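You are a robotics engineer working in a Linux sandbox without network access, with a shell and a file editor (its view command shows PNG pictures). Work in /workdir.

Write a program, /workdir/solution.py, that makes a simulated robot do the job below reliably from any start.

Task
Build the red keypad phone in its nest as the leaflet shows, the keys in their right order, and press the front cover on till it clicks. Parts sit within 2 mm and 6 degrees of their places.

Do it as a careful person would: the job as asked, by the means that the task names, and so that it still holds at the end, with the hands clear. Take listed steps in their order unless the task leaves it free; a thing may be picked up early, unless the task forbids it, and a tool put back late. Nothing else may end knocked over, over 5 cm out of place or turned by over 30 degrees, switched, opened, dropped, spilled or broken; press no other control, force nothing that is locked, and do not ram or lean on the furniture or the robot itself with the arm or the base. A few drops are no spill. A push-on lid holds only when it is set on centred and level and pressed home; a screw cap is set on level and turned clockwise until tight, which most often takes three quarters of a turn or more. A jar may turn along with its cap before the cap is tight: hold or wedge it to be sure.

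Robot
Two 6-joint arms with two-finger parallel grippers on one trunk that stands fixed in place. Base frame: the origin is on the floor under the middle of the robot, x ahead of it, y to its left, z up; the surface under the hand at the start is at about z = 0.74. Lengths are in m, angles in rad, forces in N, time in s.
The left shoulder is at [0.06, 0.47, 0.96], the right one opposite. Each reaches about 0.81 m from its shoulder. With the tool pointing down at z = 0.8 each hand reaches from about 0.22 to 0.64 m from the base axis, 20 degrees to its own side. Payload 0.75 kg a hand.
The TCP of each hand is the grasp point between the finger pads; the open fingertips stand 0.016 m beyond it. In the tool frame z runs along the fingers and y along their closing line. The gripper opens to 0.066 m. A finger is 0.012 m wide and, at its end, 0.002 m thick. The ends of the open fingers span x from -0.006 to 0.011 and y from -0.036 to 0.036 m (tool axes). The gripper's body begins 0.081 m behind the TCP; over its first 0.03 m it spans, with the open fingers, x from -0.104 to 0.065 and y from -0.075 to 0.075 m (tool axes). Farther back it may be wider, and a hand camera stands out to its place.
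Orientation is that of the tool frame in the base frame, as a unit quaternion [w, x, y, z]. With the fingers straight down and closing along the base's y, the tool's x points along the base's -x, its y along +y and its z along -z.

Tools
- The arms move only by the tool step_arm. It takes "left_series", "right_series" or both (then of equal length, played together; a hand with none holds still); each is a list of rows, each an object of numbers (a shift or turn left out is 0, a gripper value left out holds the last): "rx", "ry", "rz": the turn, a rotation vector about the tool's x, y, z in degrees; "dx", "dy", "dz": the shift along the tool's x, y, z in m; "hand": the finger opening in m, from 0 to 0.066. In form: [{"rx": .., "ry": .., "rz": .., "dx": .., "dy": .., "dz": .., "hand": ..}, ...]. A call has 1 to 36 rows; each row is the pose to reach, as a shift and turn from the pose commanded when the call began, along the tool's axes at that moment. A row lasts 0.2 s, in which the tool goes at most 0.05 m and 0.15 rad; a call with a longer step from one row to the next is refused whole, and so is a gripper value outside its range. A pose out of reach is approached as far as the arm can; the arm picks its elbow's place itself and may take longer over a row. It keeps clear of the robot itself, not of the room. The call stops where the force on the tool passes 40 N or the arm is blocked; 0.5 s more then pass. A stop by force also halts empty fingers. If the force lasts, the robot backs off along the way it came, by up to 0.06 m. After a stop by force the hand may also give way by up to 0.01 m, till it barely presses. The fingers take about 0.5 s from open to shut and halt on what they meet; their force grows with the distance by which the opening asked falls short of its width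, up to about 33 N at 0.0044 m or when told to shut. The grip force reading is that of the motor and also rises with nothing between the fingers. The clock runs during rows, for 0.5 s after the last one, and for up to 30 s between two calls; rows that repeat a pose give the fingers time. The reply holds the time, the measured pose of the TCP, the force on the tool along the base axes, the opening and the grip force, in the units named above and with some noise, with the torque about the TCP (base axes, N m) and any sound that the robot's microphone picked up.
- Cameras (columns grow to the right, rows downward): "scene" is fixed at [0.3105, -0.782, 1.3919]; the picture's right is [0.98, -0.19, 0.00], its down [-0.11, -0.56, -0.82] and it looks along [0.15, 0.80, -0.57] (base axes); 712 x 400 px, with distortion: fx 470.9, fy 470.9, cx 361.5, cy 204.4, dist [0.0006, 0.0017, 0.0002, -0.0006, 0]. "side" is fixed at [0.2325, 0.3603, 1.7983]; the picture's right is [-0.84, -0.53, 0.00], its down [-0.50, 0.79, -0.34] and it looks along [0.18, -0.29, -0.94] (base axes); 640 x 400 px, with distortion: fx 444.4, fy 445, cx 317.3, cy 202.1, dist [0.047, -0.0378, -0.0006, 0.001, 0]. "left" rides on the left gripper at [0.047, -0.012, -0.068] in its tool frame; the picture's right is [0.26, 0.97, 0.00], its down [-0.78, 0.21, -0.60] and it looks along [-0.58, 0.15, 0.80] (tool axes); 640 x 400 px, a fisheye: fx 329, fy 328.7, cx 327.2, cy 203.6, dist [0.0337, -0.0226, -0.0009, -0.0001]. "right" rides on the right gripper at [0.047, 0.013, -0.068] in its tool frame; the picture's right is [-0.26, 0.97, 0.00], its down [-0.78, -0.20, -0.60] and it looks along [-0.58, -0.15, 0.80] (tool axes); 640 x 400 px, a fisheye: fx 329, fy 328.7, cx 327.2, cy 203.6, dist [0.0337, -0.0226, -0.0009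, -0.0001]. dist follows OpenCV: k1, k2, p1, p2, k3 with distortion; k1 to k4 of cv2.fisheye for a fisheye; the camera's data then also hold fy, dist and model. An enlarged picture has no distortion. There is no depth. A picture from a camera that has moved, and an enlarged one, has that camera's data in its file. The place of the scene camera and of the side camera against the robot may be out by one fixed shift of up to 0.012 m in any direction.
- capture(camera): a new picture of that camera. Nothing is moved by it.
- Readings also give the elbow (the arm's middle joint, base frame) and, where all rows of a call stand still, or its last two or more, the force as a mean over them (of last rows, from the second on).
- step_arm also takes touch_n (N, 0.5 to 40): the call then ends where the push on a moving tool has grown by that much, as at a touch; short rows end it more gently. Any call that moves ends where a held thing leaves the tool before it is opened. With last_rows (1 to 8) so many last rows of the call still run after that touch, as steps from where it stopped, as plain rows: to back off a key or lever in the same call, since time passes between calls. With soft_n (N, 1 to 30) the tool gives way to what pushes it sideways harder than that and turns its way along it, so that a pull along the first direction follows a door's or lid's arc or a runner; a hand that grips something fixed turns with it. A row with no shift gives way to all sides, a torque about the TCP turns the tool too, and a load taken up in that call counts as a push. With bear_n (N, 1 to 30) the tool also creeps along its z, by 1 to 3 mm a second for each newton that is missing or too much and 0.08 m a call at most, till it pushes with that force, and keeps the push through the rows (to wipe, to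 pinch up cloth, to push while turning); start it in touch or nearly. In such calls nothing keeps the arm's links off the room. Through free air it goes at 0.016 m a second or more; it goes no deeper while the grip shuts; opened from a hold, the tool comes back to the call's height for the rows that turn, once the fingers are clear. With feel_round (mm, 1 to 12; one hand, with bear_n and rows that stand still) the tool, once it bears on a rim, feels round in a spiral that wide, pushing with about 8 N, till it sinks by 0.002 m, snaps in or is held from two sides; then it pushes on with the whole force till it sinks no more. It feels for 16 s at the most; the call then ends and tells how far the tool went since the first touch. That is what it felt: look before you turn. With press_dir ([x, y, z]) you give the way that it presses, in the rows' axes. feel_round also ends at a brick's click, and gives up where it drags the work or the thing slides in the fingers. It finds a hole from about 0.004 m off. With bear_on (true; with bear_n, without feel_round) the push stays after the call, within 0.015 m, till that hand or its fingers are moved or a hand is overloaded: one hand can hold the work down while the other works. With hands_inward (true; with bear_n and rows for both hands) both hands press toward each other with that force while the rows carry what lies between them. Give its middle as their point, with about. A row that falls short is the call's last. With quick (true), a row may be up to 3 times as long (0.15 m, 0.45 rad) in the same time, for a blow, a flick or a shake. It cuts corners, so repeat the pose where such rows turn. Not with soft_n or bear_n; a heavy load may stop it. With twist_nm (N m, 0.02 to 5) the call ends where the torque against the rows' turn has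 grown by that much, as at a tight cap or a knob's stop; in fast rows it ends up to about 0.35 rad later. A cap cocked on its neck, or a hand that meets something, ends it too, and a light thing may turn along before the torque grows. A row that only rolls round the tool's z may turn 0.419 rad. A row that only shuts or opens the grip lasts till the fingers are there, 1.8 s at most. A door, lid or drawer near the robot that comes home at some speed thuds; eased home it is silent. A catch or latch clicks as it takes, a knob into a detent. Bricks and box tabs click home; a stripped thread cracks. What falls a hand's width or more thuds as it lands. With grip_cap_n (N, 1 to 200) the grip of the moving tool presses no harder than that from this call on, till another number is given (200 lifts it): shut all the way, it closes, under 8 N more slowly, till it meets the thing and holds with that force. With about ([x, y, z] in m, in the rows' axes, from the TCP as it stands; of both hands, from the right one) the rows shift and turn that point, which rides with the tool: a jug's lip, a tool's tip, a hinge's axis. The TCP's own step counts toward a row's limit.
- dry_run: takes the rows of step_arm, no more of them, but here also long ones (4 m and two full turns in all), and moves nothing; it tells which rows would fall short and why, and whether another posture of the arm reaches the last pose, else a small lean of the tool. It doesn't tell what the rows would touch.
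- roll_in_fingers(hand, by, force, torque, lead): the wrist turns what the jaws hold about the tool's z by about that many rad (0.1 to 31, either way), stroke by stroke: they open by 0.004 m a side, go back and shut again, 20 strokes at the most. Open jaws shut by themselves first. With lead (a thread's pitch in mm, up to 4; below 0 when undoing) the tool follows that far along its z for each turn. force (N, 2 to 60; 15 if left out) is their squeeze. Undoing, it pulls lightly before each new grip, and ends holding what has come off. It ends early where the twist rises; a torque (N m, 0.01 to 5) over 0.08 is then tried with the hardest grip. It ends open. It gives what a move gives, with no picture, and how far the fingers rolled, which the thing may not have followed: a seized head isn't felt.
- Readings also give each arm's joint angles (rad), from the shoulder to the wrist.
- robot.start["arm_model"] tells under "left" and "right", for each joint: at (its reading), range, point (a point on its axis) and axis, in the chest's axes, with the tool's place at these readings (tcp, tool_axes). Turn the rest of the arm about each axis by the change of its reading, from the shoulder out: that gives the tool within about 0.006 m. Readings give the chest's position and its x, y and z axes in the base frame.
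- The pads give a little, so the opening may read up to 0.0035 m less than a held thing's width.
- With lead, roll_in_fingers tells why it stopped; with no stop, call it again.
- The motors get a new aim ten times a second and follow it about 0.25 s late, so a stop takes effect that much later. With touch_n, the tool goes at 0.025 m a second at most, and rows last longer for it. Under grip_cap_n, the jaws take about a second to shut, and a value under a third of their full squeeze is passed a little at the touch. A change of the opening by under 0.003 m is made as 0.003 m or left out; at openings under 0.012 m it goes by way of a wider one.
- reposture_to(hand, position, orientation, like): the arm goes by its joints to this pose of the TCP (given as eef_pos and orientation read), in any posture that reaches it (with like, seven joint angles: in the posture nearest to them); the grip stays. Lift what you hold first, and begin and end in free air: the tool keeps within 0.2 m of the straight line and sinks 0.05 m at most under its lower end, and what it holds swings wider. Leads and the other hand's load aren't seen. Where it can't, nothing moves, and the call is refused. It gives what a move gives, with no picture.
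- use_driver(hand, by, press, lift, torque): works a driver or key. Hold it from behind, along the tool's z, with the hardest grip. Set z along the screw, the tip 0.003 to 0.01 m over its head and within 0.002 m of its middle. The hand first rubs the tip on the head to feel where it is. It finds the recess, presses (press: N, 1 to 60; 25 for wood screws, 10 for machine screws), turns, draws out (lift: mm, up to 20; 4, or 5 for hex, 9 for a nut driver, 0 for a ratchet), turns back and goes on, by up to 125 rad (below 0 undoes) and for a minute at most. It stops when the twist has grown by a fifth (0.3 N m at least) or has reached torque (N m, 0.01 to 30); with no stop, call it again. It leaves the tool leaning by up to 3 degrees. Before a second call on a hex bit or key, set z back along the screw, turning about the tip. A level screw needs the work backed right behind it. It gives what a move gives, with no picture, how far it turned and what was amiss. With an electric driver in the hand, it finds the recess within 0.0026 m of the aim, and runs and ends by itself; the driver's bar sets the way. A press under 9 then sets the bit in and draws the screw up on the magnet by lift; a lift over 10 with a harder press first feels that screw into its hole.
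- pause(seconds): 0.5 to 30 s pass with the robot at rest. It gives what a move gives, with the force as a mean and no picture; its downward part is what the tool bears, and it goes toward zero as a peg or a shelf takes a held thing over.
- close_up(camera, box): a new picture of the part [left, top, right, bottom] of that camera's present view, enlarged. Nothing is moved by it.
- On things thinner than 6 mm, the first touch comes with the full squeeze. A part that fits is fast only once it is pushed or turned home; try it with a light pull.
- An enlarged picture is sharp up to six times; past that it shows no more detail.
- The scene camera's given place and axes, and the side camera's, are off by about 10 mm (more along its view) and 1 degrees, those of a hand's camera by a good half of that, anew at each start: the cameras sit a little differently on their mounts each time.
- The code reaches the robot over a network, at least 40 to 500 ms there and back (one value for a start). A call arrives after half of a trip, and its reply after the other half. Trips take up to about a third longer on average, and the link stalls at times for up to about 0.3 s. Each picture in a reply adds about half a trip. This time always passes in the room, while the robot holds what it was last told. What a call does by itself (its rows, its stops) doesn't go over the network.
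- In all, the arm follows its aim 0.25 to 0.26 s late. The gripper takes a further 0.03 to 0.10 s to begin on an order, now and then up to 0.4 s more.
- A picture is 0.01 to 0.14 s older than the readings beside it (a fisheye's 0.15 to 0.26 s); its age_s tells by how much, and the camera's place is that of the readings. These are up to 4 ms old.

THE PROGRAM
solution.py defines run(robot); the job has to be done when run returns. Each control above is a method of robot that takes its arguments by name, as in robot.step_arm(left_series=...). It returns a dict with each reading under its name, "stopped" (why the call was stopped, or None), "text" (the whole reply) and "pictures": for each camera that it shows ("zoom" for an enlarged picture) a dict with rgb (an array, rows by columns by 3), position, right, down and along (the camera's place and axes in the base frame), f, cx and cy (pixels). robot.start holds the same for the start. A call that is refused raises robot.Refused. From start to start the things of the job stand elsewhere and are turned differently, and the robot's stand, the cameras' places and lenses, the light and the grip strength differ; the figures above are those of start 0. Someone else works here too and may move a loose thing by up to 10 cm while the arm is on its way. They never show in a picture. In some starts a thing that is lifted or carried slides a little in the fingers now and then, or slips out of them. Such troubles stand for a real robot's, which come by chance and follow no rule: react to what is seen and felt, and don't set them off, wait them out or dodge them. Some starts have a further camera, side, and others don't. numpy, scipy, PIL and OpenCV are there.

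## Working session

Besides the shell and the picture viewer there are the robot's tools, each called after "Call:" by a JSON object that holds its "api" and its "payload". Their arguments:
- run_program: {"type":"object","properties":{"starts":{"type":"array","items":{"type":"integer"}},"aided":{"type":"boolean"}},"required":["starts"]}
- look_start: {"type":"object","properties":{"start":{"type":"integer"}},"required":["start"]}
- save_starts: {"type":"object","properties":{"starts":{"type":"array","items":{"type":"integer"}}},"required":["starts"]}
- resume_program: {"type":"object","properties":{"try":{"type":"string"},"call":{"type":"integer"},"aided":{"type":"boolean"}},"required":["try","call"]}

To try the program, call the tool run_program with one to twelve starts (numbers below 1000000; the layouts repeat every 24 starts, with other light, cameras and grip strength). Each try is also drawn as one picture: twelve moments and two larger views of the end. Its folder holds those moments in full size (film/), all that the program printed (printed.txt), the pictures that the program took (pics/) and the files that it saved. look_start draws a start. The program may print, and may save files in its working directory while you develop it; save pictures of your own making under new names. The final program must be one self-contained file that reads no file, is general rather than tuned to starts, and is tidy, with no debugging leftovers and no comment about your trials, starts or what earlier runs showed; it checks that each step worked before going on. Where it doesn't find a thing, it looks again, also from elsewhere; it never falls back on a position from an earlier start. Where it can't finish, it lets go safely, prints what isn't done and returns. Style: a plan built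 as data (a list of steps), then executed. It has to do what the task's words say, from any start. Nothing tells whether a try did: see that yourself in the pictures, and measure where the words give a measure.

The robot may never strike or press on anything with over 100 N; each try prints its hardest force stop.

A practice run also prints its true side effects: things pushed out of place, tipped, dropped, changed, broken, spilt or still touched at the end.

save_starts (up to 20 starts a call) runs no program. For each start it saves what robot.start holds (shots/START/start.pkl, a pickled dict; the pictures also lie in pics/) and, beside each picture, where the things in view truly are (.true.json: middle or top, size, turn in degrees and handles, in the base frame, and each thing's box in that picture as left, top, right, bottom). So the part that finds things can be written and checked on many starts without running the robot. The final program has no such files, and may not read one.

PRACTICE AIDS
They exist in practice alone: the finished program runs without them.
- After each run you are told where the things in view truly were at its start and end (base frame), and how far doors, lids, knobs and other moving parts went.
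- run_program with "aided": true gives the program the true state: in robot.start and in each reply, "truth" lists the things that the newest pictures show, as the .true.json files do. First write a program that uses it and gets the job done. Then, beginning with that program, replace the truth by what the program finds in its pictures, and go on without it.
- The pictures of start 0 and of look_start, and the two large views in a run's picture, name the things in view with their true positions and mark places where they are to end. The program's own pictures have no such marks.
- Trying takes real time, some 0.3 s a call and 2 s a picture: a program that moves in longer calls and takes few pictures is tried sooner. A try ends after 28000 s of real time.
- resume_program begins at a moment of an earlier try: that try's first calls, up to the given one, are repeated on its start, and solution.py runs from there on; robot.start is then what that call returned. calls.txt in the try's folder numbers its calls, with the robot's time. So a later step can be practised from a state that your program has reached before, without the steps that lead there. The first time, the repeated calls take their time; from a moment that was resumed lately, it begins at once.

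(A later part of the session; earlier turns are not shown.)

```bash
cd /workdir; ls; ls src dev; wc -l src/*; cat src/7_job.py
```

```text
__pycache__
dev
pics
runs
shots
solution.py
src
start0
dev:
a1.py
a2.py
a3.py
a4.py
a5.py
a6.py
an1.py
an2.py
an3.py
an4.py
an5.py
boot.pkl
boot.py
build.sh
c1.py
c2.py
c3.py
c4.py
c5.py
cal1.pkl
cal1.py
cal2.py
cal3.pkl
cal3.py
e.py
e1.py
e2.py
e3.py
e4.py
e5.py
e6.py
e7.py
ed.py
eng.py
fing.py
fp.py
fr1.py
g1.py
g2.py
h1.py
h2.py
holds.py
hook.py
klib.py
layouts.pkl
lg.sh
lib.py
lr.sh
mk.sh
models.py
mont.py
mp.py
ov.py
p1.py
p2.py
p3.py
p4.py
par.json
plot.py
pm.py
rv.py
s1.py
s2.py
sh.py
sm.sh
t.py
t1.py
t2.py
t3.py
t4.py
t5.py
t6.py
t7.py
t8.py
tab.py
v.png
v0.png
v1.png
v2.png
x1.py
x2.py
x3.py
x4.py
x5.py
x6.py

src:
1_geometry.py
2_models.py
3_vision.py
4_arm.py
5_finding.py
6_planner.py
7_job.py
8_run.py
   180 src/1_geometry.py
   282 src/2_models.py
   469 src/3_vision.py
   526 src/4_arm.py
   119 src/5_finding.py
   293 src/6_planner.py
   447 src/7_job.py
    97 src/8_run.py
  2413 total


# ---------------------------------------------------------------- the plan

@dataclass
class Seat:
    """Put a part on its support, at this place in the support's frame, between guides this tall.

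    It is let go only when it is this near, along its own x and y. All in mm.
    """
    part: str
    support: str
    at: tuple
    guide: float
    near: tuple = (0.5, 0.5)


@dataclass
class Press:
    """Press a seated part home at these points (mm, in its frame)."""
    part: str
    points: tuple


ROW_NEAR = (0.55, 0.3)
PLAN = [
    Seat("back shell", "nest", (0, 0, NEST_TOP + 1.45), 3.0, (1.1, 1.0)),
    Seat("motor", "back shell", (14.5, 34, SHELL_FLOOR), 2.7),
    Seat("speaker", "back shell", (-10.5, 34, SHELL_FLOOR), 2.7),
    Seat("battery", "back shell", (0, -18, SHELL_FLOOR), 2.7, (0.6, 0.6)),
    Seat("board", "back shell", (0, 0, BOARD_SEAT), 4.9, (0.7, 0.6)),
    Seat("earpiece", "board", (0, 52.4, BOARD_TOP), 2.0, (0.45, 0.45)),
    Seat("display", "board", (0, 27, BOARD_TOP), 2.0),
    Seat("key frame", "board", (0, -27, BOARD_TOP), 3.7, (0.6, 0.6)),
    Seat("call row", "key frame", (0, 25, 0), 2.4, ROW_NEAR),
    Seat("row 123", "key frame", (0, 14, 0), 2.4, ROW_NEAR),
    Seat("row 456", "key frame", (0, 3, 0), 2.4, ROW_NEAR),
    Seat("row 789", "key frame", (0, -8, 0), 2.4, ROW_NEAR),
    Seat("row *0#", "key frame", (0, -19, 0), 2.4, ROW_NEAR),
    Seat("front cover", "back shell", (0, 0, SHELL_RIM + 0.9), 1.7, (0.7, 0.6)),
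    Press("front cover", ((0, 9.5), (0, 49), (0, -57)))]
SEATS = {step.part: step for step in PLAN if isinstance(step, Seat)}


def place_in_nest(name):
    return np.zeros(3) if name == "nest" else place_in_nest(SEATS[name].support) + SEATS[name].at


@functools.cache
def phone_of(*names):
    """The nest with these parts in their seats, as one shape."""
    return assembled([(NEST, np.zeros(3))] + [(SHAPES[name], place_in_nest(name)) for name in names])


# ---------------------------------------------------------------- the workplace

TABLE_HEIGHT = 0.74
OVERVIEWS = ((0.45, 0.1, 25), (0.45, 0.1, 55), (0.48, 0.22, 25), (0.42, 0.02, 35))
NEST_VIEWS = (((0, 0, 1), 2.2), ((-0.7, 0, 1), -0.8), ((0, 0.7, 1), 0.7), ((-0.5, 0.5, 1), -2.4),
              ((-0.6, -0.3, 1), 0.8), ((0.3, 0.5, 1), 2.4), ((-0.9, 0.2, 1), 2.6))
WORK_AREA = (np.array([0.24, -0.44]), np.array([0.76, 0.55]))
SURVEY_SLANTS = ((0, 0, 1), (-0.4, 0.3, 1), (-0.3, -0.4, 1))
PHONE_DOUBT = spread(1.5 * MM, 0.5 * DEG)
SEATED_DOUBT = spread(0.7 * MM, 2 * DEG)
SUPPORT_DOUBT = spread(np.array([0.7, 0.7, 0.3]) * MM, np.array([0.3, 0.3, 0.8]) * DEG)


def side_for(point):
    return "left" if point[1] > -0.02 else "right"


def corner_gap(shape, first, second):
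    """How far the corners of a shape in one pose are from those in another, sideways and upward."""
    gaps = carry(second, shape.corners) - carry(first, shape.corners)
    return np.array([np.linalg.norm(gaps[:, :2], axis=1).max(), np.abs(gaps[:, 2]).max()])


def overlapping(first, second):
    """Whether of two (shape, pose) pairs one has its middle within the other's outline."""
    return any((np.abs((inverse(place) @ other)[:2, 3]) < shape.size[:2] / 2).all()
               for (shape, place), (_, other) in ((first, second), (second, first)))


class Workplace:
    """The arms, the table, the nest and the parts, as far as they have been measured."""

    def __init__(self, robot):
        self.table = Table(TABLE_HEIGHT)
        self.arms = {side: Arm(robot, side, self.table) for side in ("right", "left")}
        self.calibration = Calibration(list(self.arms.values()))
        self.nest = self.active = None
        self.seated, self.pressed, self.loose, self.overviews = [], [], {}, []
        self.blamed = {name: [] for name in SEATS}
        self.surveys = 0

    def use(self, side):
        """The arm on this side, with the other one out of its way."""
        if self.active != side:
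            self.arms["left" if side == "right" else "right"].park()
            self.active = side
        return self.arms[side]

    @property
    def phone(self):
        return phone_of(*self.seated)

    def seat_of(self, name):
        return self.nest @ pose(None, place_in_nest(name) * MM)

    def is_in_seat(self, name, seen, lenience=1.0):
        shape = SHAPES[name]
        tolerance = np.array([2 * MM, np.clip(0.62 * SEATS[name].guide, 1.25, 2) * MM + 0.008 * shape.radius])
        return (corner_gap(shape, self.seat_of(name), seen.pose) < lenience * tolerance).all()

    def note_seated(self, name):
        self.seated.append(name)
        self.remember(name, [])

    def unseat(self, name):
        self.seated.remove(name)
        self.remember(name, [Estimate(self.seat_of(name), SEATED_DOUBT)])

    def shift_in(self, picture, name, place):
        """The frame that moves the known phone, and above all a part's support, onto that in a picture.

        The part itself is at this place, where it hides some of the phone.
        """
        view, support = copy.copy(picture), SEATS[name].support
        view.hiding = [(SHAPES[name], place), *picture.hiding]
        seen = fit(view, self.phone, Estimate(self.nest, PHONE_DOUBT), camera_doubt=NO_DOUBT)
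        shift = seen.pose @ inverse(self.nest) if seen.score > 0.4 else np.eye(4)
        if support not in self.seated:
            return shift
        number = self.seated.index(support)
        view.hiding += [(SHAPES[later], shift @ self.seat_of(later)) for later in self.seated[number + 1:]]
        seen = fit(view, SHAPES[support], Estimate(shift @ self.seat_of(support), SUPPORT_DOUBT),
                   [(phone_of(*self.seated[:number]), shift @ self.nest)], NO_DOUBT)
        return seen.pose @ inverse(self.seat_of(support)) if seen.score > 0.45 else shift

    def review(self, pictures, newest):
        """Take back the uncovered parts that two pictures no longer show in their seats."""
        things = [(SHAPES[name], self.seat_of(name)) for name in self.seated] + [newest]
        for number, name in enumerate(list(self.seated)):
            if not any(overlapping(things[number], later) for later in things[number + 1:]):
                guess = Estimate(self.seat_of(name), SEATED_DOUBT)
                behind = [(phone_of(*(other for other in self.seated if other != name)), self.nest), newest]
                sightings = [fit(picture, SHAPES[name], guess, behind) for picture in pictures]
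                sure = max(conviction(picture, name, seen) for picture, seen in zip(pictures, sightings))
                if sure <= 0 or not self.is_in_seat(name, fused(*sightings), 1.25):
                    self.unseat(name)

    def loose_things(self, but=None):
        return [(SHAPES[name], places[0].pose) for name, places in self.loose.items() if places and name != but]

    def remember(self, name, places):
        self.loose[name] = places
        self.table.furnish(self.loose_things())

    def sight_nest(self, arm, picture, known):
        guesses = [Estimate(self.calibration.nest, spread(0.004, 2 * DEG))] if known else []
        for attempt in range(2):
            seen = max((recognise(picture, {"nest": NEST}, guess)[1] for guess in guesses),
                       key=lambda estimate: estimate.score, default=None)
            if seen and seen.score > 0.5 and (seen.pose[:3, 1] @ self.calibration.nest[:3, 1] > 0.9
                                              or not self.calibration.has_nest):
                if not self.calibration.has_nest:
                    self.calibration.guess_nest(seen.pose, TABLE_HEIGHT)
                self.calibration.add(arm, picture, seen, of_nest=True)
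                return True
            guesses = search(picture, NEST, "top", TABLE_HEIGHT)
        return False

    def calibrate(self, side):
        arm, sign = self.use(side), 1 if side == "left" else -1
        fingers_seen = nest_seen = False
        for number, (x, y, lean) in enumerate(OVERVIEWS):
            if number >= 2 and fingers_seen and nest_seen:
                break
            arm.go(joints_at(side, tool_pose([x, y * sign, TABLE_HEIGHT + 0.24], np.pi, lean * DEG)), WIDE_OPEN)
            fingers_seen = fingers_seen or self.calibration.add_fingers(arm)
            picture = arm.photo()
            nest_seen |= self.sight_nest(arm, picture, nest_seen)
            self.overviews.append(picture)
        if not (fingers_seen and nest_seen):
            raise Trouble("the %s camera does not find the nest and its own fingers" % side)
        self.table.redraw(self.overviews)
        self.table.find_leaflet(self.calibration.nest)
        sights = 0
        for (x, y, z), spin in NEST_VIEWS:
            picture = arm.look(self.calibration.nest[:3, 3], 0.19, 0.1, (x, y * sign, z), spin * sign)
            sights += self.sight_nest(arm, picture, True)
        if sights < 4:
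            raise Trouble("the %s arm could not be calibrated" % side)
        self.nest = self.calibration.nest
        self.table.height = self.nest[2, 3]

    def survey(self):
        """Picture all of the work area that is not known to be bare, and find the loose parts in it."""
        table, pictures = self.table, []
        slant = SURVEY_SLANTS[self.surveys % len(SURVEY_SLANTS)]
        spots = np.mgrid[tuple(slice(low, high, 0.008) for low, high in zip(*WORK_AREA))].reshape(2, -1).T
        spots = np.column_stack([spots, np.full(len(spots), table.height)])
        spots = spots[table.terrain(~widened(table.nest | (table.leaflet > 0), 0.012)).at(spots)]
        if self.surveys:
            table.bare[:] = False
        while len(spots := spots[~table.terrain(table.bare).at(spots)]):
            first = spots[np.argmax(spots[:, 1] * (1 if self.active == "left" or not pictures else -1))]
            near = np.linalg.norm(spots - first, axis=1) < 0.11
            aim = spots[near].mean(axis=0)
            pictures.append(self.use(side_for(aim)).look(aim, 0.22, 0.125, slant))
            shown = table.terrain(~widened(~table.note(pictures[-1]), 0.02)).at(spots)
            spots = spots[~shown & (np.linalg.norm(spots - first, axis=1) > 0.03)]
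        if not self.surveys:
            table.redraw(self.overviews + pictures)
            table.find_leaflet(self.nest)
        self.surveys += 1
        self.loose = find_parts(pictures, [name for name in SEATS if name not in self.seated], {}, table)
        table.furnish(self.loose_things())

    def inspect(self, name, guess):
        """Look closely from two sides at what lies near a guess. True if it is the named part."""
        centre, radius = middle_of(name, guess), SHAPES[name].radius
        if on_nest := self.table.terrain(self.table.nest).at(centre):
            centre, radius = (centre + carry(self.nest, UP * 0.02)) / 2, max(radius, 0.05)
        arm = self.use(side_for(centre))
        inward = unit((SHOULDER[arm.side] - centre) * (1, 1, 0))
        pictures = [arm.look(centre, 0.135 + 0.5 * radius, radius + 0.025,
                             UP + 0.15 * inward + aside * np.cross(UP, inward)) for aside in (-0.45, 0.45)]
        for picture in pictures:
            if on_nest:
                picture.move(inverse(self.shift_in(picture, name, guess.pose)))
            self.table.note(picture)
        sure, member, seen = study(pictures, name, guess.loosened(1.5 * MM, 3 * DEG), self.table.height,
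                                   [(self.phone, self.nest)])
        if sure <= 0 or not rests_near(member, seen, self.table.height):
            return False
        if face_up(seen.pose) != "top":
            member = name
        if member not in self.seated:
            self.remember(member, [squared_up(member, seen, self.seat_of(member))])
            if on_nest:
                self.review(pictures, (SHAPES[member], seen.pose))
        return member == name

    def look_round(self, name, centre):
        """Where a part may be that has gone from a place."""
        arm = self.use(side_for(centre))
        pictures = [arm.look(centre + (x, y, 0), 0.22, 0.125) for x, y in ((-0.05, -0.05), (-0.05, 0.05), (0.04, 0))]
        for picture in pictures:
            self.table.note(picture)
        known = {other: places[0] for other, places in self.loose.items() if places and other != name}
        return find_parts(pictures, [name], known, self.table, with_nest=True).get(name, [])

    def locate(self, name):
        """A part's estimate, from a close look; it is searched for, farther and farther afield, if need be."""
        last = [middle_of(name, seen) for seen in self.loose.get(name, [])[:1]]
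        searches = [functools.partial(self.look_round, name, centre) for centre in last] + [None] * len(SURVEY_SLANTS)
        guesses = self.loose.get(name, [])
        while not any(self.inspect(name, guess) for guess in guesses[:3]):
            self.remember(name, [])
            if not searches:
                raise Trouble("the %s is not to be found" % name)
            nearby = searches.pop(0)
            if not nearby:
                self.survey()
            guesses = nearby() if nearby else self.loose.get(name, [])
        return self.loose[name][0]


# ---------------------------------------------------------------- handling the parts

GRIP_FORCE = 14
HOLD_DOUBT = (1.0 * MM, 3 * DEG)
MOVES_PER_PART = 10
LOOKS = 4


class Handling:
    """Brings one part from wherever it lies into its seat."""

    def __init__(self, place, step):
        self.place, self.step, self.name, self.shape = place, step, step.part, SHAPES[step.part]
        self.arm = self.held = self.width = None
        self.lifted = False

    def photo(self, guess, least_radius=0.0):
        return self.arm.photo(middle_of(self.name, guess), max(self.shape.radius + 0.01, least_radius))

    def sight(self, picture, guesses, shift=np.eye(4), camera_doubt=CAMERA_DOUBT):
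        """The part near one of these guesses in a picture, which shows the phone moved by the shift."""
        first, behind = guesses[0], [(self.place.phone, shift @ self.place.nest)]
        sightings = [fit(picture, self.shape, guess, behind, camera_doubt, start=guess.loosened(1 * MM, 0))
                     for guess in guesses]
        for wider in (True, False):
            sure, seen = max(((max(conviction(picture, self.name, seen), self.lifted * (seen.score - 0.55) / 2), seen)
                              for seen in sightings), key=lambda pair: pair[0])
            if sure < 0.35 and wider:
                others = search(picture, self.shape, face_up(first.pose), carry(first.pose, self.shape.corners)[:, 2].min(),
                                lambda points: np.linalg.norm((points - middle_of(self.name, first))[:, :2], axis=1) < 0.02)
                sightings += [recognise(picture, {self.name: self.shape}, guess, behind)[1]
                              for guess in [first.loosened(4 * MM, 12 * DEG)] + others]
        if sure <= 0:
            raise Lost("the %s is not where it should be" % self.name)
        return squared_up(self.name, seen, first.pose)

    def is_holding(self):
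        return self.arm.opening > max(self.width - 3 * MM, 0.5 * self.width)

    def measure_hold(self, picture, holds, shift=np.eye(4)):
        """Find how the part sits in the fingers, given how it may."""
        tool = self.arm.tool
        if not self.is_holding():
            raise Lost("the %s is not in the fingers" % self.name)
        guesses = [held.moved(tool).loosened(*HOLD_DOUBT) for held in holds]
        self.held = self.sight(picture, guesses, shift, NO_DOUBT).moved(inverse(tool))
        self.arm.load = carry(self.held.pose, self.shape.corners)

    def sight_phone(self):
        """The phone's shift in a picture from here; the hold is measured anew if that shows it has changed."""
        before, held = self.held, self.held.moved(self.arm.tool)
        picture = self.photo(held, 0.05)
        shift = self.place.shift_in(picture, self.name, held.pose)
        unchanged = fit(picture, self.shape, Estimate(held.pose, NO_DOUBT), [(self.place.phone, shift @ self.place.nest)],
                        NO_DOUBT)
        if unchanged.score < 0.8 * before.score or not self.is_holding():
            self.measure_hold(picture, [before], shift)
            if self.held.score < unchanged.score + 0.08:
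                self.held = before
        return shift

    def pick(self, move, seen):
        arm = self.arm = self.place.use(move.arm.side)
        grasp = move.grasp
        tool = seen.pose @ grasp.hold
        away = unit(UP - tool[:3, 1] * tool[2, 1])
        hover = arm.solve(shifted(tool, away * HOVER))
        arm.go(arm.solve(shifted(tool, UP * HOVER)) if hover is None else hover, WIDE_OPEN)
        seen = self.sight(self.photo(seen), [seen.loosened(0.6 * MM, 0.4 * DEG)])
        self.place.loose[self.name] = [seen]
        if corner_gap(self.shape, tool @ inverse(grasp.hold), seen.pose).max() > 5 * MM:
            raise Lost("the %s has moved" % self.name)
        tool, table = seen.pose @ grasp.hold, self.place.table.height_under(self.shape, seen.pose)
        arm.slide(shifted(tool, away * 0.01), move.opening)
        tips = finger_points(move.opening, (0,))
        lowest = 0.0 if grasp.ledge else carry(tool, tips)[:, 2].min() - table
        if lowest < 0.9 * MM:
            short = arm.land(shifted(tool, -UP * lowest), tips, min(1.0 * MM, (move.opening - grasp.width) / 4))
        else:
            arm.settle(shifted(tool, away * 0.008), tips, np.array([1.3, 1.3, 2.8]) * MM)
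            arm.slide(shifted(tool, away * 0.5 * MM))
            short = -arm.settle(tool, tips, np.array([1.0, 1.0, 0.65]) * MM)[2]
        if short > 2.8 * MM:
            raise Trouble("the fingers do not get down beside the %s" % self.name)
        arm.grip(0.0, grip_cap_n=GRIP_FORCE)
        self.width, self.held = arm.opening + 0.8 * MM, seen.moved(inverse(arm.tool))
        self.held.pose[1, 3] += carry(inverse(tool) @ arm.tool, TIP)[1]
        if not -3.5 * MM - 0.2 * grasp.room < self.width - grasp.width < 3 * MM + grasp.room:
            raise Trouble("the fingers have missed the %s" % self.name)
        self.lifted = True
        arm.slide(shifted(arm.tool, UP * HOVER))
        squared = [] if grasp.square is None else [Estimate(inverse(grasp.square), spread(2 * MM, 6 * DEG))]
        self.measure_hold(self.photo(self.held.moved(arm.tool)), [self.held, *squared])

    def let_go(self):
        """Open the fingers a little and draw them away upward."""
        arm = self.arm
        if self.held is not None:
            self.place.loose[self.name] = [self.held.moved(arm.tool).loosened(*HOLD_DOUBT)]
            self.held, self.lifted, arm.load = None, False, np.zeros((0, 3))
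            arm.grip(max(arm.opening, self.width) + RELEASE)
        arm.swing(TIP, 8 * MM)
        arm.slide(shifted(arm.tool, UP * HOVER))

    def grasp(self):
        return Grasp(inverse(self.held.pose), self.width)

    def carry_over(self, target):
        """Bring the held part to hover over a target."""
        joints = self.arm.solve(shifted(target @ inverse(self.held.pose), UP * HOVER))
        if joints is None:
            raise Trouble("the %s cannot be put down as it is held" % self.name)
        self.arm.go(joints)

    def put_on_table(self, planner, target):
        self.carry_over(target)
        goal = shifted(target @ inverse(self.held.pose), UP * max(-planner.finger_room(self.grasp(), target), 0))
        self.arm.land(goal, self.arm.load, 4 * MM)
        self.arm.relax()
        self.let_go()

    def put_in_seat(self, planner, target):
        """Hold the part just over its guides, and let it slip in once pictures and readings agree that it is true."""
        arm, goal = self.arm, None
        tolerance = np.append(np.array(self.step.near) * MM, 0.9 * MM + 0.004 * self.shape.radius)
        self.carry_over(target)
        arm.slide(shifted(planner.release_over(self.grasp(), target) @ inverse(self.held.pose), UP * 6 * MM))
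        for look in range(LOOKS):
            before, shift = goal, self.sight_phone()
            goal = shift @ planner.release_over(self.grasp(), target) @ inverse(self.held.pose)
            if not look:
                arm.slide(shifted(goal, UP * 1.5 * MM))
                arm.settle(goal, arm.load, 1.6 * tolerance, yaw_of(target))
                continue
            arm.settle(goal, arm.load, tolerance, yaw_of(target), steady=True)
            if (np.abs((carry(goal, arm.load) - carry(before, arm.load)) @ target[:3, :3]) < 1.2 * tolerance).all():
                break
        self.let_go()

    def recover(self, planner):
        """Free the hand after a trouble; what it has lifted is set down on the table."""
        arm = self.arm
        for _ in range(3 * self.lifted):
            with contextlib.suppress(Trouble):
                arm.grip(0.0)
                if self.is_holding():
                    return self.put_on_table(planner, planner.anywhere(arm, self.grasp()))
                place = arm.tool @ self.held.pose
                fallen = resting(self.shape, place[:3, :3], np.append(place[:2, 3], self.place.table.height))
                self.held.pose = inverse(arm.tool) @ fallen
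            if not (self.lifted and self.is_holding()):
                break
        return self.let_go()

    def move(self, seen):
        """Make one move with the part from where it was seen: into its seat, or to a better place on the table."""
        blamed = self.place.blamed[self.name]
        if len(blamed) >= MOVES_PER_PART:
            raise Trouble("the %s could not be seated" % self.name)
        planner = Planner(self.place, self.step)
        move = planner.best_move(seen.pose, blamed)
        try:
            self.pick(move, seen)
            put = planner.move_as_held(self.arm, self.grasp(), move.to_seat)
            (self.put_in_seat if put.to_seat else self.put_on_table)(planner, put.target)
            blamed.append((move.grasp.hold, 0.7))
        except Trouble as trouble:
            blamed.append((move.grasp.hold, 0.0 if isinstance(trouble, Lost) and not self.lifted else 4.0))
            self.recover(planner)

    def advance(self):
        """Look where the part is, and unless that is its seat or another has left its own, move it."""
        place = self.place
        seated, seen = len(place.seated), place.locate(self.name)
        if place.is_in_seat(self.name, seen):
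            place.note_seated(self.name)
        elif len(place.seated) == seated:
            self.move(seen)
```

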